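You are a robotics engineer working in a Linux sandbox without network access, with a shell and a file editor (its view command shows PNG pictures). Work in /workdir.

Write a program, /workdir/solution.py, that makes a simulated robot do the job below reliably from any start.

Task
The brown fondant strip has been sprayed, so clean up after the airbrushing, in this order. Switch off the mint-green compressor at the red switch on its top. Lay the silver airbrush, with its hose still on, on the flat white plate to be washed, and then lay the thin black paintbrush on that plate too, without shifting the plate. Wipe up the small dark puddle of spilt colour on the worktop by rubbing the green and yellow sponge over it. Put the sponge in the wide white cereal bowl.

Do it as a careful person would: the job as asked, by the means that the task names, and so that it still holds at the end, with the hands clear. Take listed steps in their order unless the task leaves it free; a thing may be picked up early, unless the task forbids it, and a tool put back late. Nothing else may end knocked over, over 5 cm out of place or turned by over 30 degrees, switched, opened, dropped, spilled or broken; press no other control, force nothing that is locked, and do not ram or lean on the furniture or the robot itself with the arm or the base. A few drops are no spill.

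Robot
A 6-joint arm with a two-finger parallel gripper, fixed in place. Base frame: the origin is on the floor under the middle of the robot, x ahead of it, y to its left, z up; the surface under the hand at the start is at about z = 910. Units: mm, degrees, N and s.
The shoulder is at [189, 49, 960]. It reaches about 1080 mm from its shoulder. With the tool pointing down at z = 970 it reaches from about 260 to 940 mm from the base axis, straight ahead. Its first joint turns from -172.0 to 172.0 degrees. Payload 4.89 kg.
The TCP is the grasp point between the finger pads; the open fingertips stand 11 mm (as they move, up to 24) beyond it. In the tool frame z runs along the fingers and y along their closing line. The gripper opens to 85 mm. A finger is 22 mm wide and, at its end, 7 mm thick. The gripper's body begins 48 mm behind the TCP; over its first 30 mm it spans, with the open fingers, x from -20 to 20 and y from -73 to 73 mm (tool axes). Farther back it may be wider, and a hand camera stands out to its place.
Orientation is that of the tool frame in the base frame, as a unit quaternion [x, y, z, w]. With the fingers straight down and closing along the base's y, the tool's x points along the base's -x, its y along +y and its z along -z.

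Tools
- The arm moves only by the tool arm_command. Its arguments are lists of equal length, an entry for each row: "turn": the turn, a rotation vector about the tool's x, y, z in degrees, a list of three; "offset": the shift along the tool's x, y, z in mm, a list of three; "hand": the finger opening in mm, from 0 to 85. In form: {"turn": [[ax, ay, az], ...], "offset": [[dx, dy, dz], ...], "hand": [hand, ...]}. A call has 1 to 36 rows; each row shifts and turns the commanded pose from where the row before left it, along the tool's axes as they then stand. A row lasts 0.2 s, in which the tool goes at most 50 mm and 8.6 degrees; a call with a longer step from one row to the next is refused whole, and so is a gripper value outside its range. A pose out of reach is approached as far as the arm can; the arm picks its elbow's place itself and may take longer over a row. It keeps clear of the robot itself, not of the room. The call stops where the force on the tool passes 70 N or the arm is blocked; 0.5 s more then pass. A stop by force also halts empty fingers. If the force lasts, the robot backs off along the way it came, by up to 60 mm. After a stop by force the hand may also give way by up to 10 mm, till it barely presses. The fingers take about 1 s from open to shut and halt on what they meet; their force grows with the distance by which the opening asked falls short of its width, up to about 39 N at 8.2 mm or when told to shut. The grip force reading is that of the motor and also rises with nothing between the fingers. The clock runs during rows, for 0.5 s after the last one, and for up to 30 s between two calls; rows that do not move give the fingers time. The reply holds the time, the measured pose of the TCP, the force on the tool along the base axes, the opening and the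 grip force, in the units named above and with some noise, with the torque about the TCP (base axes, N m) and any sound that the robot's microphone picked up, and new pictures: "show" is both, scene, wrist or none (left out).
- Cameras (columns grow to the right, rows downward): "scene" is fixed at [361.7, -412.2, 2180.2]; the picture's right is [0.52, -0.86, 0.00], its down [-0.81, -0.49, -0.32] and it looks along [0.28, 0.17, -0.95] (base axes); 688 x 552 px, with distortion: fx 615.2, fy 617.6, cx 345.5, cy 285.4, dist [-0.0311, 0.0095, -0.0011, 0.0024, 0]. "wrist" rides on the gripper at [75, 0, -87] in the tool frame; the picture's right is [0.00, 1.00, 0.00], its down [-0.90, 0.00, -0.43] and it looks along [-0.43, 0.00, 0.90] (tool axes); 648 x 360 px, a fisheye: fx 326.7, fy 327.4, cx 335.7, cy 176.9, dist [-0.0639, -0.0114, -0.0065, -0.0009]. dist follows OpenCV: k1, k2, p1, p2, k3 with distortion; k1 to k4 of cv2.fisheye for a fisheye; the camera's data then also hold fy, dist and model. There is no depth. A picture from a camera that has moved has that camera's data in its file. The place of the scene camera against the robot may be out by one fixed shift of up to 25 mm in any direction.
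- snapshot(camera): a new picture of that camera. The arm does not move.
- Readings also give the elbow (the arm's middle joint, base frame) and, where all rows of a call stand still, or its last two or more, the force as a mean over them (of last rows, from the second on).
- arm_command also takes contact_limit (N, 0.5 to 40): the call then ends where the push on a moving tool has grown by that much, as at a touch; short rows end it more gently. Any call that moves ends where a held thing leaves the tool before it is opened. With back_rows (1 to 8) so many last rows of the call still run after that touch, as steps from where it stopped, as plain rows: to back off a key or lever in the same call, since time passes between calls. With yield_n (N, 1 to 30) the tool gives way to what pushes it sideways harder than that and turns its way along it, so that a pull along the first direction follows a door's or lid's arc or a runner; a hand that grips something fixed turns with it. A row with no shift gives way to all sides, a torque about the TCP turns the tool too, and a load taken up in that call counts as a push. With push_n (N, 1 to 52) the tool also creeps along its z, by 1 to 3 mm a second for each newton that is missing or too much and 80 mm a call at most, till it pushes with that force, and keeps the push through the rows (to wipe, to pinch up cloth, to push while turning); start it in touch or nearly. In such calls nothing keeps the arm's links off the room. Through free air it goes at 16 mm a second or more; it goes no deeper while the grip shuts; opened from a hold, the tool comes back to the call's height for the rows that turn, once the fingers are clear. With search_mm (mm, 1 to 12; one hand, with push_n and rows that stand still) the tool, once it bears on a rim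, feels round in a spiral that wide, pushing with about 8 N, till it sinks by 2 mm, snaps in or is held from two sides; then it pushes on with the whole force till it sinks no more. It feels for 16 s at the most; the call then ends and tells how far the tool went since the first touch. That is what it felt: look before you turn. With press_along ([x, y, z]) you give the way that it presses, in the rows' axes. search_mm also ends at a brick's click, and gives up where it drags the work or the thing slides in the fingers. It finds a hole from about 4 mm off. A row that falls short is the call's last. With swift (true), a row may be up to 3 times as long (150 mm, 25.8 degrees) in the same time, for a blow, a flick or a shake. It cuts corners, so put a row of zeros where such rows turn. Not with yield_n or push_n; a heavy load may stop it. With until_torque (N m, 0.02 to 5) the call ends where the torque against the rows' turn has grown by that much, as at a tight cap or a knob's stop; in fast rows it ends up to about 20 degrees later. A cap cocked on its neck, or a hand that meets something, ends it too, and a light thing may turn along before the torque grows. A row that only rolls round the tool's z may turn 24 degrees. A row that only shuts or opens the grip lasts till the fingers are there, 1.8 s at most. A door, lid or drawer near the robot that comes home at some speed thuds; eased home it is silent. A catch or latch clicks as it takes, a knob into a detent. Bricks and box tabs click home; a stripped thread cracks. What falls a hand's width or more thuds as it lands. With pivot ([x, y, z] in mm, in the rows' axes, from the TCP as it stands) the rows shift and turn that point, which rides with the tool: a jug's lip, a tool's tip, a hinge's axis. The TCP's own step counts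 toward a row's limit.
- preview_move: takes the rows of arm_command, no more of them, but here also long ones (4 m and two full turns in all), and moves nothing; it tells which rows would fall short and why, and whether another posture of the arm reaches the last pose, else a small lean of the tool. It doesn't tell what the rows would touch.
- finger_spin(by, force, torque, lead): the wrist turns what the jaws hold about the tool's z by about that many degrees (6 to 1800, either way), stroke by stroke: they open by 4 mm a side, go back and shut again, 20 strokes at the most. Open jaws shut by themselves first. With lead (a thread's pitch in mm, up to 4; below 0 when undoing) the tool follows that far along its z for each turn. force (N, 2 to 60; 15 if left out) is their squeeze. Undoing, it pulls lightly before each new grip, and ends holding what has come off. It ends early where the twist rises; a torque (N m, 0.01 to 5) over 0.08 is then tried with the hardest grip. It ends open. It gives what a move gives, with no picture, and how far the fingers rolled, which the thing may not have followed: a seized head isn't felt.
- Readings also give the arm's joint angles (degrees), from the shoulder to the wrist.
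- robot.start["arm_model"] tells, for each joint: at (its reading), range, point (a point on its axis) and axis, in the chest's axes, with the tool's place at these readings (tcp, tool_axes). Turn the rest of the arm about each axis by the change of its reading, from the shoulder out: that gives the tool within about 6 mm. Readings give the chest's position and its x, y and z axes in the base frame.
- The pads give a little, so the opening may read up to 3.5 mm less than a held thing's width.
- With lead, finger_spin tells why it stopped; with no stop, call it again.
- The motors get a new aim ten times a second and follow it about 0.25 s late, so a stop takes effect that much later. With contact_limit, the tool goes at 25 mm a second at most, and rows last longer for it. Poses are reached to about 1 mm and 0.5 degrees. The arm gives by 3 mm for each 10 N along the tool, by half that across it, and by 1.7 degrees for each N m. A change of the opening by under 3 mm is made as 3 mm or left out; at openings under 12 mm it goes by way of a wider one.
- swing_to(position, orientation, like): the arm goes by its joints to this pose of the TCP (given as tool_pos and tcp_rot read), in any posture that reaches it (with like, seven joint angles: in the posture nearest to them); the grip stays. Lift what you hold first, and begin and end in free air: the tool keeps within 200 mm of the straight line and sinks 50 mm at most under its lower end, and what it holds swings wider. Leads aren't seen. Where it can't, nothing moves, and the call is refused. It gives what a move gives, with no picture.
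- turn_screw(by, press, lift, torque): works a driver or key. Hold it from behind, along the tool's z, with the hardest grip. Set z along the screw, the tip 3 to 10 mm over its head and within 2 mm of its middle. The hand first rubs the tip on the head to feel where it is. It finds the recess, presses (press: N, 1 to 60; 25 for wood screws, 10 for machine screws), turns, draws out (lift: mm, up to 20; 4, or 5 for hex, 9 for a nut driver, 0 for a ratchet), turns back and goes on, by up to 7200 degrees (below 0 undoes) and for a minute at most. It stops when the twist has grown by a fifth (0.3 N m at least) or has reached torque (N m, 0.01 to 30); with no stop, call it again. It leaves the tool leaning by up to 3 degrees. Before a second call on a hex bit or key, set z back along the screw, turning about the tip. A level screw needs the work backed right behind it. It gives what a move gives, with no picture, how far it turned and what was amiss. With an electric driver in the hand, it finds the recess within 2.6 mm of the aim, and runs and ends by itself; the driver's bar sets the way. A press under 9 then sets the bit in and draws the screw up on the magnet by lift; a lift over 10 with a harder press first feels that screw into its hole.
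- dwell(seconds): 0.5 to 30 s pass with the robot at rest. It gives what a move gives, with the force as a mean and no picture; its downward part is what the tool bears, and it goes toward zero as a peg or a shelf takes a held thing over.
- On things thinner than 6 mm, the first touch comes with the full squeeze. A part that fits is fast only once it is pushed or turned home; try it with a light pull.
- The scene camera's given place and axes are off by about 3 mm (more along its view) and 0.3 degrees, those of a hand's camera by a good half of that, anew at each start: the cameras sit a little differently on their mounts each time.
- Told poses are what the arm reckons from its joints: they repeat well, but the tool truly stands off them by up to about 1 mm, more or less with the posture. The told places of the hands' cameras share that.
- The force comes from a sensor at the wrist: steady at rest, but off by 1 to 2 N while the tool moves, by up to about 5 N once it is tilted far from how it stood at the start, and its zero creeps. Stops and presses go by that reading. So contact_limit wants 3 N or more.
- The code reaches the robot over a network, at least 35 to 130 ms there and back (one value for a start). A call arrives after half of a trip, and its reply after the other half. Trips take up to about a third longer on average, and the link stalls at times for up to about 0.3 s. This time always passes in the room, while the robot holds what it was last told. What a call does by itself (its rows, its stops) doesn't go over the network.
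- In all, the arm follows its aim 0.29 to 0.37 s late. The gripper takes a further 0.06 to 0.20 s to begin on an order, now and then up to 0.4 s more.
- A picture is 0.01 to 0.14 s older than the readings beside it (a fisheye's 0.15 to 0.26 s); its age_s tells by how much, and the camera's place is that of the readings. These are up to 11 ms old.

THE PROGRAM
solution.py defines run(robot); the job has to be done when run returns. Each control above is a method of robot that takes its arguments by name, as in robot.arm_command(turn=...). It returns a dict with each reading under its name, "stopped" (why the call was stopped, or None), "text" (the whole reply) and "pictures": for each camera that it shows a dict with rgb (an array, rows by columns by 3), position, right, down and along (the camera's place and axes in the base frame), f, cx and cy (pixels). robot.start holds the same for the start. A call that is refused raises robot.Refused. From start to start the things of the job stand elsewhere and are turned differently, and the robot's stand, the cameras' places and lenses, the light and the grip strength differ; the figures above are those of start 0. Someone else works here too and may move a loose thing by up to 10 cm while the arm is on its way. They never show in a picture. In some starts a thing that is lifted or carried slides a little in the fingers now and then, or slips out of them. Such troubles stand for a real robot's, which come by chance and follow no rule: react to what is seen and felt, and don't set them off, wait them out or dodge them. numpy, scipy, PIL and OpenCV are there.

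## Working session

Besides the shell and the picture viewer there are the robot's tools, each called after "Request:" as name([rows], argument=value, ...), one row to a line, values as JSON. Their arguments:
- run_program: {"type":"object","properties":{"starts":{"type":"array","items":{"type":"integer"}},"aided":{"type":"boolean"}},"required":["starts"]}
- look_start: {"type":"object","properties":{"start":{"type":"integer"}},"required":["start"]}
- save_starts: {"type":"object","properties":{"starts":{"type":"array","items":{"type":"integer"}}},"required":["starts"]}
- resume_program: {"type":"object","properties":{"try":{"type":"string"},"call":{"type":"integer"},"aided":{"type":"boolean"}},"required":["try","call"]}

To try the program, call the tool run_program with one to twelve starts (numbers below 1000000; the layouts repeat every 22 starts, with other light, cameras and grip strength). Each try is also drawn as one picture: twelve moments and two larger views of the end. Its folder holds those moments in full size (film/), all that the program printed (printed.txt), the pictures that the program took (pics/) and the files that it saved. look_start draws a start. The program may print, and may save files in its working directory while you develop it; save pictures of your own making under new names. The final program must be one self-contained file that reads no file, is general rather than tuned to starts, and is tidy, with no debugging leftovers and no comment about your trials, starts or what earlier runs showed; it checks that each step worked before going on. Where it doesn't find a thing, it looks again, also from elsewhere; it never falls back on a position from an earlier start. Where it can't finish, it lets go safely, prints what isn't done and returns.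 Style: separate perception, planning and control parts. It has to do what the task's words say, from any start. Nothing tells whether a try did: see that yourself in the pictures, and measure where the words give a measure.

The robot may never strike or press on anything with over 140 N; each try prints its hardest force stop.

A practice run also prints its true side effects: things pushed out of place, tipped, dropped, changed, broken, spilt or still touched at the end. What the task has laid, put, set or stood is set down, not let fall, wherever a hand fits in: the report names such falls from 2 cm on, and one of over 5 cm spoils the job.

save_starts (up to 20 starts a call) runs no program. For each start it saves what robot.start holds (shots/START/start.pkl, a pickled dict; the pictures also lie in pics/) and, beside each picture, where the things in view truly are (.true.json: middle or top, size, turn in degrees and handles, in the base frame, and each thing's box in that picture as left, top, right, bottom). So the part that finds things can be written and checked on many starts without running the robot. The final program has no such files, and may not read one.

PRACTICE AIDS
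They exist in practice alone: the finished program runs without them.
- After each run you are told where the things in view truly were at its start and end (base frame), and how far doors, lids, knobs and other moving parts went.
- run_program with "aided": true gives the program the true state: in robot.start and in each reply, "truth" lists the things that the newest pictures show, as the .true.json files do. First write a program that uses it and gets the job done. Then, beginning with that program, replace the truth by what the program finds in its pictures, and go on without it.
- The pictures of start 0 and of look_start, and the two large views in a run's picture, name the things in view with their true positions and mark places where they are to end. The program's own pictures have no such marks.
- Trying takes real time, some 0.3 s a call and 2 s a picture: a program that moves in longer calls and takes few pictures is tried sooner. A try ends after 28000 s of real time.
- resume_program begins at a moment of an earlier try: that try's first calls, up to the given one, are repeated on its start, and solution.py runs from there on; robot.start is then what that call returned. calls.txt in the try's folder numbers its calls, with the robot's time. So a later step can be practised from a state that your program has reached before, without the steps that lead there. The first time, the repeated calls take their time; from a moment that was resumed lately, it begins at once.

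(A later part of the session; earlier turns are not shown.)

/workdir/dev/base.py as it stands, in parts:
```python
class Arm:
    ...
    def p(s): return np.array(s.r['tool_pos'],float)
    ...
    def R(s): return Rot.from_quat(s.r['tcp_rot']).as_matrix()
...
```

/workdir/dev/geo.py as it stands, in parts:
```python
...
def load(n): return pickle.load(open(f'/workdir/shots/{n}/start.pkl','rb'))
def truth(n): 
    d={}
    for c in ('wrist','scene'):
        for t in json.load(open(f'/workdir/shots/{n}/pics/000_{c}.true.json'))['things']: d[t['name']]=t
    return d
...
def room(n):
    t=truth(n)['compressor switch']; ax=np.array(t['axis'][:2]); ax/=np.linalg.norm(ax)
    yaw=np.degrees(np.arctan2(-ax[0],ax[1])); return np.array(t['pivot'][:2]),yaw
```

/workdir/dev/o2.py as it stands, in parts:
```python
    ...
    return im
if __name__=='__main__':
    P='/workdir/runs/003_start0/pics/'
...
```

View /workdir/view/a.png

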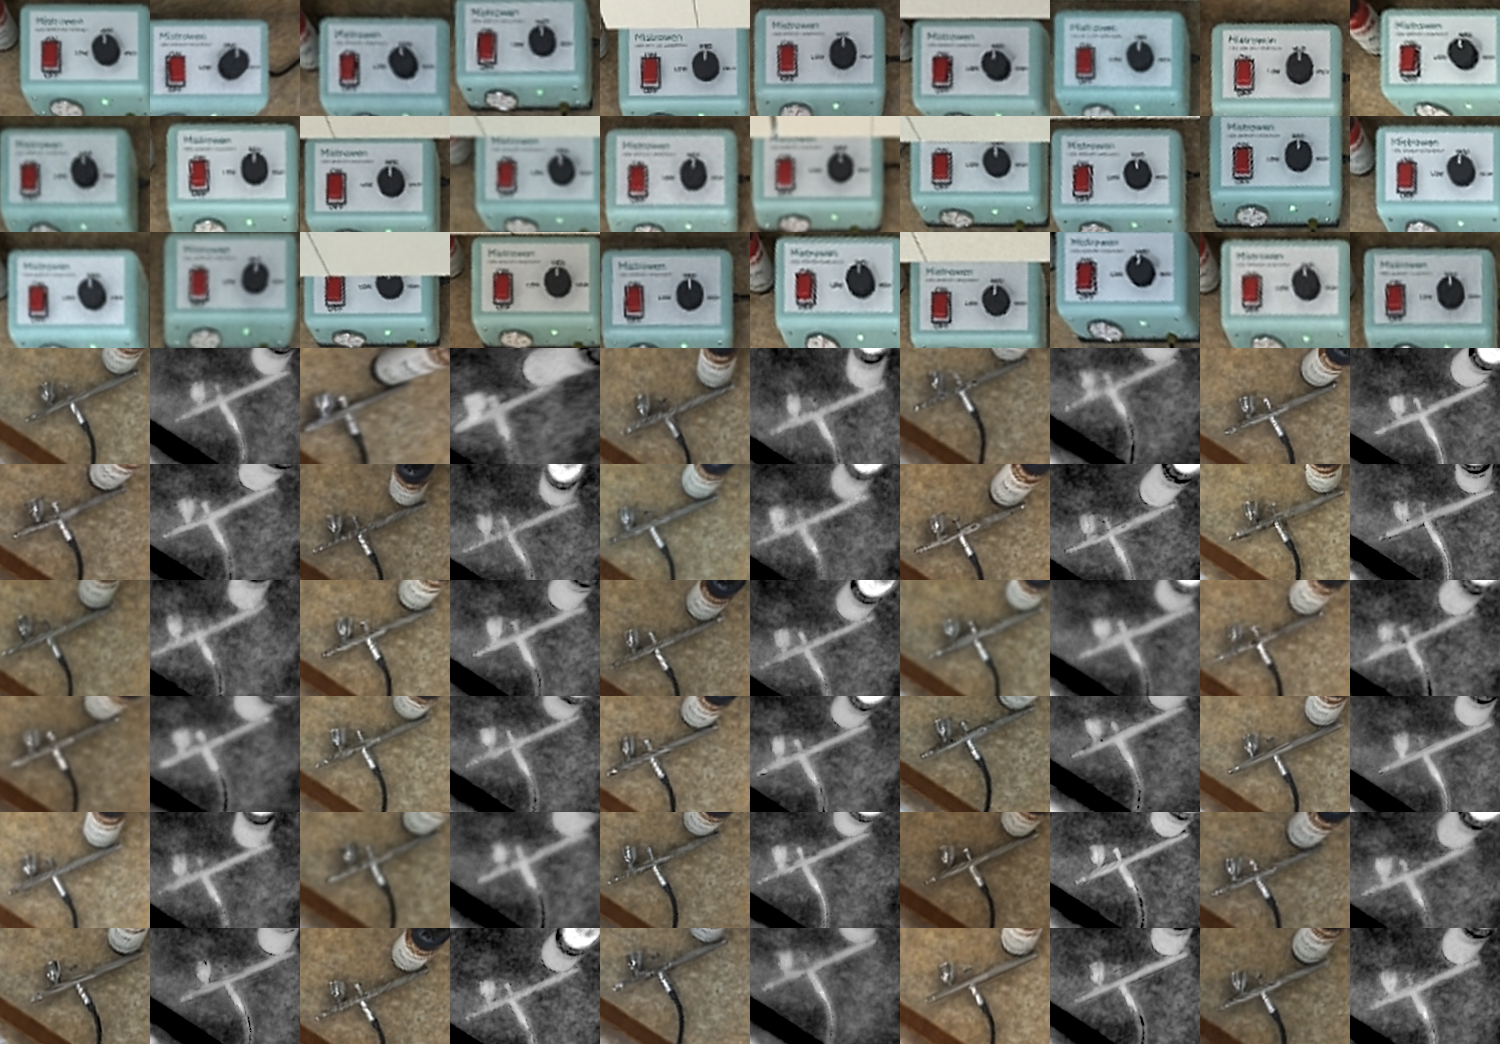

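```bash
mkdir -p /workdir/src; cd /workdir/src; cat > 0_head.py <<'E'
"""Clean up after airbrushing.

Switches the compressor off, lays the airbrush and the paintbrush on the plate,
wipes the puddle with the sponge and puts the sponge in the bowl.

Parts: geometry, perception (pictures -> places), planning (places -> hand poses),
control (hand poses -> robot calls) and the job that ties them together.
Units are mm, degrees, N and s; places are in the base frame.
"""
from dataclasses import dataclass, replace

import cv2
import numpy as np
from scipy.spatial.transform import Rotation

# Heights and sizes of the things of the job.
WORKTOP = 910.0
ROCKER_TOP = WORKTOP + 88
ROCKER_TO_DIAL = np.array([5.0, -67.0])
PLATE_RADIUS, PLATE_FLOOR, PLATE_RIM = 99.0, WORKTOP + 9, WORKTOP + 20
BOWL_RADIUS, BOWL_RIM = 74.5, WORKTOP + 68
SPONGE_SIZE = (90.0, 60.0, 32.0)


# ======================================================================================
# Geometry
# ======================================================================================

def direction(heading):
    """Level unit vector (x, y) for a heading."""
    return np.array([np.cos(np.radians(heading)), np.sin(np.radians(heading))])


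def heading_of(vector):
    return float(np.degrees(np.arctan2(vector[1], vector[0])))


def wrap(angle, period=360.0):
    return (angle + period / 2) % period - period / 2


def distance(a, b):
    return float(np.linalg.norm(np.asarray(a)[:2] - np.asarray(b)[:2]))


def fingertip_length(opening):
    """How far the fingertips stand beyond the TCP at this opening."""
    return 24.0 - 13.0 * (np.clip(opening, 0, 85) / 85.0) ** 2.4


@dataclass
class Thing:
    """A thing seen from above. `side` is +1 or -1 for the two ways a flat shape can lie."""
    xy: np.ndarray
    heading: float = 0.0
    score: float = 1.0
    side: int = 1
    outline: np.ndarray = None

    def point(self, along, across=0.0):
        return (self.xy + along * direction(self.heading)
                + self.side * across * direction(self.heading + 90))

E
cat > 1_perc.py <<'E'

# ======================================================================================
# Perception
# ======================================================================================

class Picture:
    """A picture with its camera model. `shift` corrects the told place of the camera."""

    def __init__(self, data, shift=(0, 0, 0)):
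        self.rgb = np.ascontiguousarray(data["rgb"])
        self.position = np.array(data["position"], float) + shift
        self.axes = np.array([data["right"], data["down"], data["along"]], float)
        self.focal = np.array([data["f"], data.get("fy", data["f"])])
        self.centre = np.array([data["cx"], data["cy"]])
        self.dist = np.array(data.get("dist", np.zeros(5)), float)
        self.fisheye = data.get("model") == "fisheye"
        self.clear = np.full(self.rgb.shape[:2], 255, np.uint8)

    def project(self, points):
        """Pixels of points; those outside the lens's field land far outside the picture."""
        x, y, z = np.moveaxis((points - self.position) @ self.axes.T, -1, 0)
        k, radius = self.dist, np.hypot(x, y) + 1e-9
        angle = np.arctan2(radius, z)
        if self.fisheye:
            scale = angle * np.polyval([k[3], k[2], k[1], k[0], 1], angle ** 2) / radius
            u, v = x * scale, y * scale
        else:
            x, y = x / np.maximum(z, 1), y / np.maximum(z, 1)
            r2 = x * x + y * y
            scale = np.polyval([k[4], k[1], k[0], 1], r2)
            u = x * scale + 2 * k[2] * x * y + k[3] * (r2 + 2 * x * x)
            v = y * scale + 2 * k[3] * x * y + k[2] * (r2 + 2 * y * y)
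        pixels = np.stack([u, v], -1) * self.focal + self.centre
        pixels[angle > 1.02] = -1e4
        return pixels.astype(np.float32)

    def hide(self, corners):
        """Mark what lies behind the convex body with these corners as not seen."""
        blend = np.linspace(0, 1, 7)[:, None, None, None]
        pixels = self.project((corners[:, None] * blend + corners[None] * (1 - blend)).reshape(-1, 3))
        pixels = pixels[pixels[:, 0] > -9e3]
        if len(pixels) > 2:
            cv2.fillConvexPoly(self.clear, cv2.convexHull(pixels.astype(np.int32)), 0)


def sample(image, pixels):
    """Values of a one-channel image at (column, row) positions of any array shape."""
    flat = np.asarray(pixels, np.float32).reshape(-1, 2)
    padded = np.resize(flat, (-(-len(flat) // 1024), 1024, 2))
    values = cv2.remap(image, padded, None, cv2.INTER_LINEAR)
    return values.ravel()[:len(flat)].reshape(np.shape(pixels)[:-1])


class TopView:
    """A square of a picture laid out on the level plane at height z: columns x, rows y."""

    def __init__(self, picture, middle, reach, z, step):
        self.step, self.z, self.eye = step, z, picture.position
        self.origin = np.asarray(middle, float)[:2] - reach
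        ticks = np.arange(0, 2 * reach, step)
        x, y = np.meshgrid(self.origin[0] + ticks, self.origin[1] + ticks)
        pixels = picture.project(np.dstack([x, y, np.full_like(x, z)]))
        self.seen = cv2.remap(picture.clear, pixels, None, cv2.INTER_LINEAR) == 255
        rgb = cv2.remap(picture.rgb, pixels, None, cv2.INTER_LINEAR).astype(np.float32)
        if self.seen.any():
            rgb[~self.seen] = np.median(rgb[self.seen], axis=0)
        self.red, self.green, self.blue = cv2.split(cv2.GaussianBlur(rgb, (0, 0), 0.7) + 6)
        self.grey = (self.red + self.green + self.blue) / 3
        self.coolness = np.log(self.blue / self.red)

    def at(self, image, places):
        return sample(np.asarray(image, np.float32), (places - self.origin) / self.step)

    def place(self, pixels):
        return self.origin + np.asarray(pixels, float) * self.step

    def places(self, mask):
        return self.place(np.argwhere(mask)[:, ::-1])

    def brush(self, width):
        size = max(1, int(width / self.step)) | 1
        return cv2.getStructuringElement(cv2.MORPH_ELLIPSE, (size, size))

    def blur(self, image, sigma):
        return cv2.GaussianBlur(np.asarray(image, np.float32), (0, 0), sigma / self.step)

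    def background(self, image, width):
        """Local median over a window this wide."""
        low, span = image.min(), np.ptp(image) + 1e-6
        coded = ((image - low) / span * 255).astype(np.uint8)
        median = cv2.medianBlur(coded, max(3, int(width / self.step) | 1))
        return median.astype(np.float32) * span / 255 + low

    def darkness(self, width=45):
        """0 for what is as bright as its surroundings, 1 for black."""
        return np.clip(1 - self.grey / self.background(self.grey, width), 0, 1)

    def is_red(self):
        return (self.red > 1.9 * self.green) & (self.red > 1.7 * self.blue) & (self.green < 1.3 * self.blue)

    def is_mint(self):
        return (self.green > 1.14 * self.red) & (self.blue > 1.05 * self.red) & (self.blue < 1.12 * self.green)

    def is_worktop(self):
        return (self.red > self.green) & (self.green > self.blue) & (self.coolness < -0.1) & self.seen

    def blobs(self, mask, least_area, most_area):
        """Outlines (as places) and areas of the connected parts of a mask."""
        contours, _ = cv2.findContours((mask & self.seen).astype(np.uint8), cv2.RETR_EXTERNAL,
                                       cv2.CHAIN_APPROX_NONE)
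        for contour in contours:
            area = (cv2.contourArea(contour) + len(contour) / 2) * self.step ** 2
            if least_area <= area <= most_area:
                yield self.place(contour[:, 0]), area


def ring(radius, count=72):
    return radius * direction(np.arange(count) * 360 / count).T


def rectangle(outline):
    """Middle, length, width and long heading of the smallest rectangle round an outline."""
    middle, (a, b), angle = cv2.minAreaRect(outline.astype(np.float32))
    return np.array(middle), max(a, b), min(a, b), angle if a >= b else angle + 90


def centroid(outline):
    moments = cv2.moments(outline.astype(np.float32))
    return np.array([moments["m10"], moments["m01"]]) / moments["m00"]


def best_first(things):
    return sorted(things, key=lambda thing: -thing.score)


def find_switch(picture, middle, reach):
    """The red rocker beside the black dial in a mint frame; it heads from OFF to ON."""
    view = TopView(picture, middle, reach, ROCKER_TOP, 0.6 if reach < 150 else 1.5)
    mint, dark, found = view.is_mint(), view.darkness(70), []
    for outline, _ in view.blobs(view.is_red(), 150, 900):
        rocker = centroid(outline)
        headings = np.arange(0, 360, 2.0)
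        offset = np.linalg.norm(ROCKER_TO_DIAL) * direction(headings + heading_of(ROCKER_TO_DIAL)).T
        dial = view.at(view.blur(dark * ~view.is_red(), 7), rocker + offset)
        frame = np.array([[-36, across] for across in range(20, -110, -8)]
                         + [[along, 30] for along in range(-30, 30, 8)], float)
        framed = np.array([
            view.at(cv2.dilate(mint.astype(np.uint8), view.brush(14)),
                    np.array([Thing(rocker, heading).point(*spot) for spot in frame])).mean()
            if value > 0.2 and value >= dial[(i + np.arange(-8, 9)) % len(dial)].max() else 0
            for i, (heading, value) in enumerate(zip(headings, dial))])
        best = int(np.argmax(framed * dial))
        if framed[best] > 0.6:
            found.append(Thing(rocker, wrap(headings[best]), framed[best] * dial[best]))
    return best_first(found)


def find_discs(view, radius):
    """Bright round things of this radius, scored by the share of the rim that shows."""
    level = view.blur(np.log(view.blue), 1.5)
    slope = np.stack(np.gradient(level, view.step)[::-1], -1)
    seen = cv2.erode(view.seen.astype(np.uint8), view.brush(10)).astype(np.float32)
    edges = slope / np.maximum(np.linalg.norm(slope, axis=-1, keepdims=True), 0.02) * seen[..., None]
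    half = int(radius / view.step) + 6
    offsets = np.dstack(np.meshgrid(*[np.arange(-half, half + 1) * view.step] * 2))
    length = np.linalg.norm(offsets, axis=-1) + 1e-6
    band = np.exp(-0.5 * ((length - radius) / 2.5) ** 2)
    votes = sum(cv2.filter2D(edges[..., i], -1, -band * offsets[..., i] / length / band.sum(),
                             borderType=cv2.BORDER_CONSTANT) for i in range(2))
    peaks = (votes == cv2.dilate(votes, np.ones((15, 15)))) & (votes > 0.12)
    spokes, found = ring(1.0, 120), []
    for middle in view.places(peaks)[np.argsort(-votes[peaks])[:8]]:
        for window in (9.0, 6.0, 4.0):
            radii = radius + np.arange(-window, window + 0.1, 0.5)
            places = middle + spokes[:, None] * radii[:, None]
            fall = -(view.at(slope[..., 0], places) * spokes[:, :1] + view.at(slope[..., 1], places) * spokes[:, 1:])
            peak = fall.argmax(axis=1)
            shown = view.at(seen, places).min(axis=1) > 0.9
            rim = shown & (fall.max(axis=1) > 0.012) & (peak > 0) & (peak < len(radii) - 1)
            if rim.sum() < 36:
                break
            excess = radii[peak] - radius
            move = np.linalg.lstsq(spokes[rim], excess[rim], rcond=None)[0]
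            middle = middle + move
        else:
            sharp = rim & (np.abs(excess - spokes @ move - np.median((excess - spokes @ move)[rim])) < 2.0)
            inside = middle + np.concatenate([ring(radius * part) for part in (0.3, 0.6, 0.85)])
            inside = inside[view.at(seen, inside) > 0.9]
            if len(inside) and np.median(view.at(view.coolness, inside)) > -0.16 and sharp.sum() > 0.6 * shown.sum():
                found.append(Thing(middle, score=sharp.sum() / len(spokes)))
    return best_first(found)


def away_from_red(view, discs, radius):
    """Leave out the round tops of things with red stripes or seams."""
    red = view.is_red()
    return [disc for disc in discs
            if view.at(red, disc.xy + np.concatenate([ring(radius * part, 180) for part in (0.5, 0.8, 1.08)])).mean() < 0.015]


def find_plate(picture, middle, reach):
    view = TopView(picture, middle, reach + PLATE_RADIUS, PLATE_RIM, 1.5 if reach < 300 else 2.5)
    return away_from_red(view, find_discs(view, PLATE_RADIUS), PLATE_RADIUS)


def find_bowl(picture, middle, reach):
    view = TopView(picture, middle, reach + BOWL_RADIUS, BOWL_RIM, 1.5 if reach < 300 else 2.5)
    return away_from_red(view, find_discs(view, BOWL_RADIUS), BOWL_RADIUS)


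def find_sponge(picture, middle, reach, rests_on=WORKTOP):
    """A green block of the sponge's size; failing that, a green and yellow one."""
    length, width, height = SPONGE_SIZE
    view = TopView(picture, middle, reach + 60, rests_on + height - 3, 1.0 if reach < 300 else 2.0)
    green = (view.green > 1.4 * view.red) & (view.green > 1.04 * view.blue)
    yellow = (view.green > 0.76 * view.red) & (view.green < 1.4 * view.red) & (view.green > 1.85 * view.blue)
    found = []
    for mask, weight in ((green, 1.0), (green | yellow, 0.5)):
        mask = cv2.morphologyEx(mask.astype(np.uint8), cv2.MORPH_CLOSE, view.brush(5))
        mask = cv2.morphologyEx(mask, cv2.MORPH_OPEN, view.brush(9)) > 0
        for outline, area in view.blobs(mask, 0.7 * length * width, 1.6 * length * width):
            centre, long, short, heading = rectangle(outline)
            misfit = abs(long - length) + abs(short - width)
            if misfit < 28 and area > 0.85 * long * short:
                found.append(Thing(centre, heading, weight * (1 - misfit / 60), outline=outline))
    return best_first(found)


def stain_mask(view):
    """What is darker than the worktop round it without being the warm colour of a shadow."""
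    dark = 1 - view.grey / view.background(view.grey, 170)
    cool = view.coolness - view.background(view.coolness, 170)
    purple = np.log(view.red * view.blue / view.green ** 2)
    return (dark > 0.15) & (view.grey > 32) & (view.blur(cool, 1.5) > 0.03) & (view.blur(purple, 2) > 0.02)


def find_puddle(picture, middle, reach, least_area=900):
    view = TopView(picture, middle, reach + 60, WORKTOP, 1.0 if reach < 300 else 2.0)
    mask = cv2.morphologyEx(stain_mask(view).astype(np.uint8), cv2.MORPH_OPEN, view.brush(5))
    mask = cv2.morphologyEx(mask, cv2.MORPH_CLOSE, view.brush(14))
    mask = cv2.morphologyEx(mask, cv2.MORPH_OPEN, view.brush(np.sqrt(least_area) / 2)) > 0
    worktop, found = view.is_worktop(), []
    for outline, area in view.blobs(mask, least_area, 5200):
        centre, long, short, heading = rectangle(outline)
        surround = view.at(worktop, centre + np.concatenate([ring(long / 2 + 12), ring(long / 2 + 40)])).mean()
        if long < 120 and short > 0.35 * long and surround > 0.3:
            found.append(Thing(centre, heading, surround * min(1.0, area / 1800), outline=outline))
    return best_first(found)


def spots(along, across):
    """A grid of places in a shape's own axes."""
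    return np.array([(a, b) for a in np.atleast_1d(along) for b in np.atleast_1d(across)], float)


def fit_shape(rate, seeds, turns, sides, least):
    """Poses of a flat shape that rate best, sought from seed places and then refined.

    `rate(lay)` scores many poses at once; `lay(spots)` gives the places of spots for each pose.
    """
    def scores(poses, side):
        ahead = direction(poses[:, 2]).T[:, None]
        left = side * direction(poses[:, 2] + 90).T[:, None]
        return rate(lambda local: poses[:, None, :2] + ahead * local[:, :1] + left * local[:, 1:])

    tried = []
    for side in sides if len(seeds) else ():
        table = np.array([scores(np.c_[seeds, np.full(len(seeds), turn)], side) for turn in turns])
        tried += [(table[:, i].max(), np.r_[seeds[i], turns[table[:, i].argmax()]], side)
                  for i in np.argsort(-table.max(axis=0))[:150]]
    nudges = np.stack(np.meshgrid(*[(-2, -1, 0, 1, 2)] * 3), -1).reshape(-1, 3)
    found, starts = [], []
    for _, pose, side in sorted(tried, key=lambda entry: -entry[0]):
        if len(starts) < 10 and all(distance(pose, other) > 15 for other in starts):
            starts.append(pose)
            for size in (2.0, 2.0, 1.0, 1.0, 0.5, 0.25):
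                rated = scores(pose + nudges * size, side)
                pose = pose + nudges[rated.argmax()] * size
            if rated.max() > least:
                found.append(Thing(pose[:2], wrap(pose[2]), float(rated.max()), side))
    return best_first(found)


def seed_places(view, mask, spacing, most):
    stride = max(1, round(spacing / view.step))
    places = view.origin + np.argwhere((mask & view.seen)[::stride, ::stride])[:, ::-1] * stride * view.step
    return places[::len(places) // most + 1]


def find_airbrush(picture, middle, reach, rests_on=WORKTOP):
    """The airbrush by its barrel, colour cup and air valve with the black hose end.

    Its place is where the valve meets the barrel, it heads from nozzle to tail, and its
    side is that of the cup.
    """
    view = TopView(picture, middle, reach + 90, rests_on + 6, 1.0 if reach < 300 else 2.0)
    dark, backdrop = view.darkness(), view.background(view.coolness, 45)
    on_white = np.clip((backdrop + 0.14) / 0.1, 0, 1)
    cooler = (view.coolness - backdrop) / np.maximum(-0.5 * backdrop, 0.1)
    metal = view.blur(np.clip((1 - on_white) * cooler + on_white * dark / 0.3, 0, 1) * view.seen, 2.0)
    black = view.blur(np.clip(dark / 0.55, 0, 1), 1.5)

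    def rate(lay):
        def mean(image, along, across):
            return view.at(image, lay(spots(along, across))).mean(axis=1)

        def bar(along):
            return mean(metal, along, (-2, 2)) - (mean(metal, along, -13) + mean(metal, along, 13)) / 2

        valve = (-13, -19, -25)
        parts = np.array([
            bar((-50, -42)), bar((14, 24, 34)), bar((45, 58, 70)),
            mean(metal, (-1.5, 1.5), valve) - mean(metal, (-13, 13), valve),
            mean(metal, (-29, -20), (19, 27)) - mean(metal, (-44, 14), (19, 27)),
            mean(black, 2, (-37, -43)) - mean(black, (-12, 16), (-37, -43))])
        return 0.7 * parts.mean(axis=0) + 0.3 * parts.min(axis=0)

    near_hose = cv2.dilate((black > 0.6).astype(np.uint8), view.brush(95)) > 0
    seeds = seed_places(view, (view.blur(metal, 4) > 0.45) & near_hose, 4, 7000)
    return fit_shape(rate, seeds, np.arange(0, 360, 7.5), (1, -1), 0.3)


def find_paintbrush(picture, middle, reach, rests_on=WORKTOP):
    """A straight black line of the handle's length that, unlike the hose, ends at both ends."""
    view = TopView(picture, middle, reach + 100, rests_on + 4, 1.0 if reach < 300 else 2.0)
    dark = np.clip(view.darkness() / 0.7, 0, 1) * (view.coolness > -0.4) * view.seen
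    black, ends = view.blur(dark, 1.5), view.blur(dark > 0.55, 1.0)
    ground = view.blur(view.is_worktop() | (view.grey > 150), 4)
    unseen = view.blur(~view.seen, 2)

    def rate(lay):
        line = np.linspace(-64, 64, 11)
        core = view.at(black, lay(spots(line, 0)))
        flanks = [view.at(black, lay(spots(line, across))) for across in (-11, 11)]
        ridge = core - np.minimum(*flanks) / 2 - (flanks[0] + flanks[1]) / 4
        beyond = [np.maximum(view.at(ends, lay(spots(end, np.arange(-12, 13, 3)))).max(axis=1),
                             view.at(unseen, lay(spots(end, 0)))[:, 0] / 2) for end in (-96, 96)]
        tips = view.at(black, lay(spots((-82, -77, -72, 72, 77, 82), 0)))
        balance = np.abs(tips[:, :3].mean(axis=1) - tips[:, 3:].mean(axis=1))
        lies_clear = np.minimum(1, 2 * view.at(ground, lay(spots((-50, 0, 50), (-25, 25)))).mean(axis=1))
        return lies_clear * (0.6 * ridge.mean(axis=1) + 0.4 * core.min(axis=1) - 0.1 * balance
                             - 0.5 * np.minimum(*beyond) - 0.2 * np.maximum(*beyond))

    seeds = seed_places(view, black > 0.5, 3, 7000)
    return fit_shape(rate, seeds, np.arange(0, 180, 3.0), (1,), 0.42)
E
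cd ../dev; cat > t1.py <<'E'
import sys,time
from geo import *
exec(open('/workdir/src/0_head.py').read()+open('/workdir/src/1_perc.py').read())
import glob
ids=sorted(int(p.split('/')[-2]) for p in glob.glob('/workdir/shots/*/start.pkl'))
F={'sw':(find_switch,'compressor switch'),'pl':(find_plate,'side plate'),'bo':(find_bowl,'small bowl'),'sp':(find_sponge,'sponge'),'pu':(find_puddle,None),'air':(find_airbrush,'airbrush'),'br':(find_paintbrush,'fine paintbrush')}
cam=sys.argv[1]
for k in sys.argv[2].split(','):
    f,name=F[k]; out=[]; t0=time.time()
    for n in ids:
        s=load(n); t=truth(n); p,yaw=room(n); pic=Picture(s['pictures'][cam])
        r=f(pic,np.array([500,0]),800)
        if name:
            if name not in t: out.append(f'{n}:?'); continue
            c=np.array(t[name].get('centre',t[name].get('top')))[:2]
        else: c=Thing(p,yaw).point(-610,-290)
        lim=50 if name else 110
        good=[x.score for x in r if distance(x.xy,c)<lim]; bad=[x for x in r if distance(x.xy,c)>=lim]
        e=f'{n}:'+(f'{good[0]:.2f}' if good else 'MISS')
        if good and k in('sw','air'): e+=f'/{wrap(r[0].heading-yaw):.0f}'
        if bad:
            d=bad[0].xy-p; e+=f'[!{bad[0].score:.2f}@{d@direction(yaw):.0f},{d@direction(yaw+90):.0f}]'
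        out.append(e)
    print(k,f'{(time.time()-t0)/len(ids):.1f}s',' '.join(out))
E
python3 t1.py scene sw,pl,bo,sp,pu,air,br
```

```text
sw 0.2s 0:0.69/-2 1:0.69/-1 2:0.69/-2 3:0.68/0 4:0.67/0 5:0.69/0 6:0.69/-2 7:0.67/-1 8:0.69/0 9:0.70/-2 10:0.69/-1 11:0.69/-1 12:0.68/-1 13:0.66/-1 14:0.68/-2 15:0.66/0 16:0.68/-2 17:0.69/0 19:0.69/-1 20:0.68/-2 21:0.68/-2 22:0.67/0 23:0.64/-3 24:0.68/0 25:0.69/0 26:0.70/0 27:0.68/0 28:0.70/0 29:0.69/-1 30:0.70/0 31:0.68/-2 32:0.67/-1 33:0.68/-1 34:0.68/-1 35:0.68/-1 36:0.69/0 37:0.70/0 38:0.68/0 39:0.69/0
pl 0.1s 0:1.00 1:0.95 2:1.00 3:1.00 4:0.99 5:0.99 6:0.99 7:1.00 8:0.99 9:1.00 10:0.99 11:1.00 12:1.00 13:0.99 14:0.97 15:0.98 16:1.00 17:0.99 19:1.00 20:1.00 21:0.99 22:1.00 23:1.00 24:1.00 25:1.00 26:0.99 27:1.00 28:0.98 29:1.00 30:1.00 31:0.99 32:1.00 33:1.00 34:1.00 35:0.99 36:0.98 37:0.99 38:0.98 39:0.97
bo 0.1s 0:1.00[!0.62@-755,-198] 1:1.00 2:0.86 3:0.64 4:0.71[!0.73@-666,175] 5:1.00[!0.84@-513,-69] 6:0.94 7:0.82 8:1.00 9:0.76 10:1.00 11:1.00[!0.79@-564,-235] 12:1.00 13:1.00 14:1.00 15:1.00 16:MISS 17:1.00[!0.82@-785,432] 19:0.70[!0.77@-664,275] 20:1.00[!0.43@-1005,46] 21:0.86 22:1.00 23:1.00 24:1.00 25:0.99 26:0.98 27:1.00 28:MISS 29:1.00 30:1.00 31:0.90[!0.72@-597,272] 32:0.63 33:0.97 34:1.00 35:0.77 36:0.85 37:1.00 38:1.00[!0.70@-695,-624] 39:0.62
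sp 0.1s 0:0.92 1:0.92 2:0.91 3:0.94 4:0.92 5:0.94 6:0.92 7:0.92 8:0.97 9:0.93 10:0.95 11:0.95 12:0.90 13:0.94 14:0.97 15:0.98 16:0.90 17:0.94 19:0.91 20:0.93 21:0.97 22:0.95 23:0.92 24:0.98 25:0.94 26:0.91 27:0.92 28:0.93 29:0.97 30:0.97 31:0.93 32:0.98 33:0.98 34:MISS 35:0.96 36:0.93 37:0.92 38:0.95 39:0.98
pu 0.1s 0:MISS[!0.44@108,169] 1:MISS[!1.00@17,-505] 2:MISS[!0.93@22,-523] 3:MISS[!0.39@41,-503] 4:MISS[!0.92@19,-534] 5:MISS[!1.00@30,-519] 6:0.38[!0.53@2,-504] 7:MISS[!0.61@-314,-845] 8:0.42[!1.00@13,-518] 9:0.54[!0.57@105,175] 10:MISS 11:MISS[!0.65@-293,-865] 12:0.38[!0.42@-738,-375] 13:MISS 14:0.32[!1.00@24,-519] 15:0.29 16:MISS 17:MISS[!0.98@23,-512] 19:MISS[!0.69@-281,-871] 20:MISS[!0.68@114,162] 21:MISS[!0.99@28,-511] 22:MISS[!0.53@119,149] 23:MISS 24:0.71[!0.34@-709,-230] 25:MISS[!0.49@89,175] 26:0.32[!0.74@49,-544] 27:MISS[!0.66@-688,63] 28:MISS[!0.96@51,-519] 29:0.60[!0.99@26,-538] 30:MISS[!0.49@106,173] 31:MISS 32:MISS[!0.43@-450,350] 33:MISS 34:0.56[!0.31@-552,-69] 35:MISS[!0.98@30,-510] 36:0.35[!1.00@33,-508] 37:MISS 38:0.35[!0.68@107,157] 39:0.67[!1.00@47,-529]
air 0.6s 0:0.79/-66[!0.49@110,-540] 1:MISS[!0.52@-110,-828] 2:0.84/-68[!0.46@-124,-882] 3:0.74/-66[!0.49@-104,-863] 4:0.79/-66[!0.49@-625,52] 5:0.80/-67[!0.46@-104,-906] 6:0.72/-66[!0.48@-100,-831] 7:0.84/-67[!0.44@-128,-846] 8:0.70/-66[!0.44@-108,-847] 9:0.74/-67[!0.49@-846,152] 10:0.80/-66[!0.44@-1017,153] 11:0.82/-66[!0.50@-884,-109] 12:0.67/-67[!0.48@-814,-367] 13:0.80/-66[!0.48@-89,-856] 14:0.70/-67[!0.45@-102,-845] 15:0.69/-66[!0.43@-110,-898] 16:0.76/-66[!0.59@-819,106] 17:0.78/-67[!0.49@-836,308] 19:0.80/-66[!0.50@-676,150] 20:0.79/-67[!0.44@83,106] 21:0.78/-67[!0.49@-1024,93] 22:0.79/-66[!0.48@-664,-145] 23:0.73/-66[!0.43@-962,30] 24:0.64/-66[!0.40@-188,-880] 25:0.82/-66[!0.42@-103,-847]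 26:0.78/-68[!0.43@-738,-246] 27:0.73/-67[!0.45@-118,-842] 28:0.83/-67[!0.43@-80,-832] 29:0.73/-66[!0.49@-1031,129] 30:0.82/-67[!0.43@-98,-846] 31:0.81/-68[!0.56@-738,144] 32:0.71/-67[!0.46@-591,489] 33:0.78/-68[!0.37@-775,-362] 34:0.75/-66[!0.44@-971,24] 35:0.78/-67[!0.44@-97,-828] 36:0.76/-67[!0.46@-728,-359] 37:0.80/-66[!0.48@-788,-171] 38:0.76/-68[!0.43@-100,-860] 39:0.65/-66[!0.45@-84,-850]
br 0.3s 0:0.87[!0.94@-91,746] 1:0.85[!0.56@-154,-114] 2:0.87[!0.92@-103,750] 3:0.88[!0.60@-44,-890] 4:0.77[!0.56@-153,-139] 5:0.82[!0.56@-140,-125] 6:0.85[!0.77@-74,-883] 7:0.83[!0.74@114,-22] 8:0.91[!0.81@-77,-888] 9:0.87[!0.76@-94,733] 10:0.69[!0.54@-141,-113] 11:0.86[!0.58@-730,479] 12:0.87[!0.63@-152,-120] 13:0.69[!0.51@-139,-144] 14:MISS[!0.71@-70,-889] 15:0.74[!0.89@-98,760] 16:0.73[!0.63@163,232] 17:0.81[!0.86@-65,-886] 19:0.91[!0.63@-123,-131] 20:0.88[!0.96@-96,738] 21:0.81[!0.88@-107,753] 22:0.79[!0.90@-87,748] 23:0.85[!0.60@-135,-119] 24:0.43[!0.60@184,147] 25:0.87[!0.97@-112,766] 26:0.79[!0.96@-90,740] 27:0.82[!0.60@-157,-126] 28:0.90[!0.77@280,-466] 29:0.66[!0.60@-730,150] 30:0.89[!0.84@-63,-891] 31:0.84[!0.76@-83,-887] 32:0.57[!0.54@-151,-118] 33:0.89[!0.56@-736,235] 34:0.86[!0.57@-132,-127] 35:0.71[!0.55@-141,-114] 36:0.83[!0.96@-90,768] 37:0.88[!0.60@-124,-130] 38:0.67[!0.54@-739,474] 39:MISS[!0.55@275,238]
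```

```bash
cd /workdir/dev; cat > c2.py <<'E'
from geo import *
exec(open('/workdir/src/0_head.py').read()+open('/workdir/src/1_perc.py').read())
def u8(g,a,b): return np.repeat(np.clip((g-a)/(b-a)*255,0,255).astype(np.uint8)[...,None],3,2)
def rgb(v): return np.clip(np.dstack([v.red,v.green,v.blue])-6,0,255).astype(np.uint8)
if __name__=='__main__':
  rows=[]
  for ids in ((0,1,2,3,4,5,7,10,13,16),(17,19,20,21,22,25,27,30,31,37)):
    cols=[]
    for n in ids:
        p,yaw=room(n); v=TopView(Picture(load(n)['pictures']['scene']),Thing(p,yaw).point(-615,-285),150,910,2.)
        dark=1-v.grey/v.background(v.grey,170); cool=v.coolness-v.background(v.coolness,170); pur=np.log(v.red*v.blue/v.green**2)
        cols.append(np.vstack([rgb(v),u8(dark,-.2,.6),u8(cool,-.3,.3),u8(v.blur(pur,2),-.1,.1)]))
    rows.append(np.hstack(cols))
  cols=[]
  for n,k in ((1,'airbrush'),(14,'fine paintbrush'),(39,'fine paintbrush'),(24,'fine paintbrush'),(32,'fine paintbrush'),(34,'sponge'),(16,'small bowl'),(28,'small bowl'),(4,'fine paintbrush'),(10,'fine paintbrush')):
    t=truth(n)[k]; cols.append(rgb(TopView(Picture(load(n)['pictures']['scene']),t.get('centre',t.get('top')),150,914,2.)))
  rows.append(np.hstack(cols))
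  cv2.imwrite('/workdir/view/a.png',np.vstack(rows)[:,:,::-1])
E
python3 c2.py
```

```text
(no output)
```

View /workdir/view/a.png

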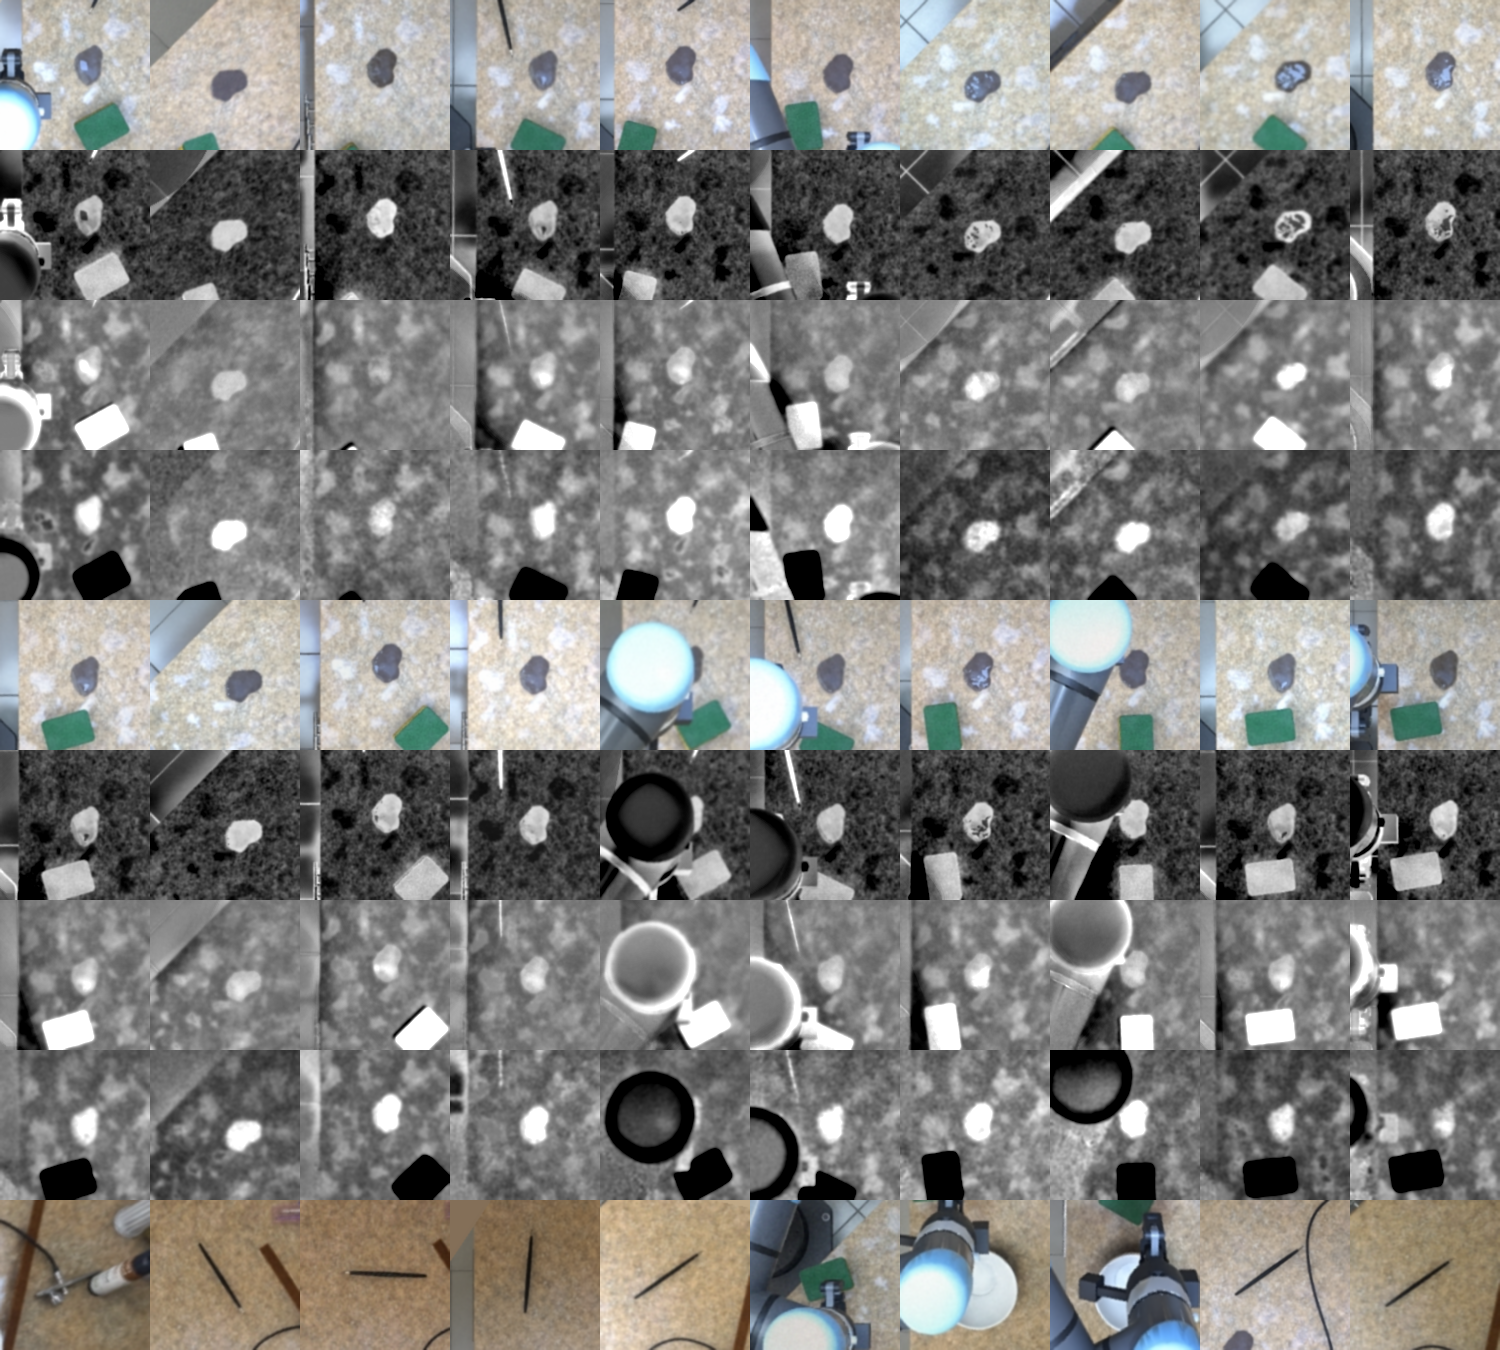

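```bash
cd /workdir/dev; cat > c3.py <<'E'
from geo import *
exec(open('/workdir/src/0_head.py').read()+open('/workdir/src/1_perc.py').read())
def toolpic(s):
    p=dict(s['pictures']['wrist']); R=Rotation.from_quat(s['tcp_rot']).as_matrix(); o=np.array(s['tool_pos'])
    p['position']=R.T@(np.array(p['position'])-o)
    for k in('right','down','along'): p[k]=R.T@np.array(p[k])
    return Picture(p)
rows=[]
for n in (0,1,2,3):
    s=load(n); P=toolpic(s); print(n,P.position.round(1),P.axes[2].round(3),P.focal,P.centre,P.dist); t=[]
    for sg,x0 in((-1,170),(1,430)):
        im=cv2.resize(((P.rgb[215:305,x0:x0+85]/255.)**.6*255).astype(np.uint8),None,fx=4,fy=4,interpolation=cv2.INTER_CUBIC)
        for a,b in (((11,42.6,11),(11,49.6,11)),((11,42.6,11),(-11,42.6,11)),((-11,42.6,11),(-11,42.6,-26)),((11,49.6,11),(11,49.6,-26)),((11,42.6,11),(11,42.6,-26))):
            pts=P.project(np.linspace(a,b,8)*[1,sg,1]); pts=((pts-[x0,215]+.5)*4-.5)
            for q in pts: cv2.circle(im,tuple(int(round(v)) for v in q),1,(255,0,0),-1)
        t.append(im)
    rows.append(np.hstack(t))
cv2.imwrite('/workdir/view/a.png',np.vstack([np.hstack(rows[:2]),np.hstack(rows[2:])])[:,:,::-1])
E
python3 c3.py
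```

```text
0 [ 75.1   0.8 -87.3] [-0.429  0.     0.903] [326.7 327.4] [335.7 176.9] [-0.0639 -0.0114 -0.0065 -0.0009]
1 [ 74.2  -0.1 -87.3] [-0.429 -0.     0.903] [326.7 327.4] [335.7 176.9] [-0.0639 -0.0114 -0.0065 -0.0009]
2 [ 74.    0.4 -87.4] [-0.431  0.     0.902] [326.7 327.4] [335.7 176.9] [-0.0639 -0.0114 -0.0065 -0.0009]
3 [ 75.9  -0.  -87.7] [-0.43  -0.002  0.903] [326.7 327.4] [335.7 176.9] [-0.0639 -0.0114 -0.0065 -0.0009]
```

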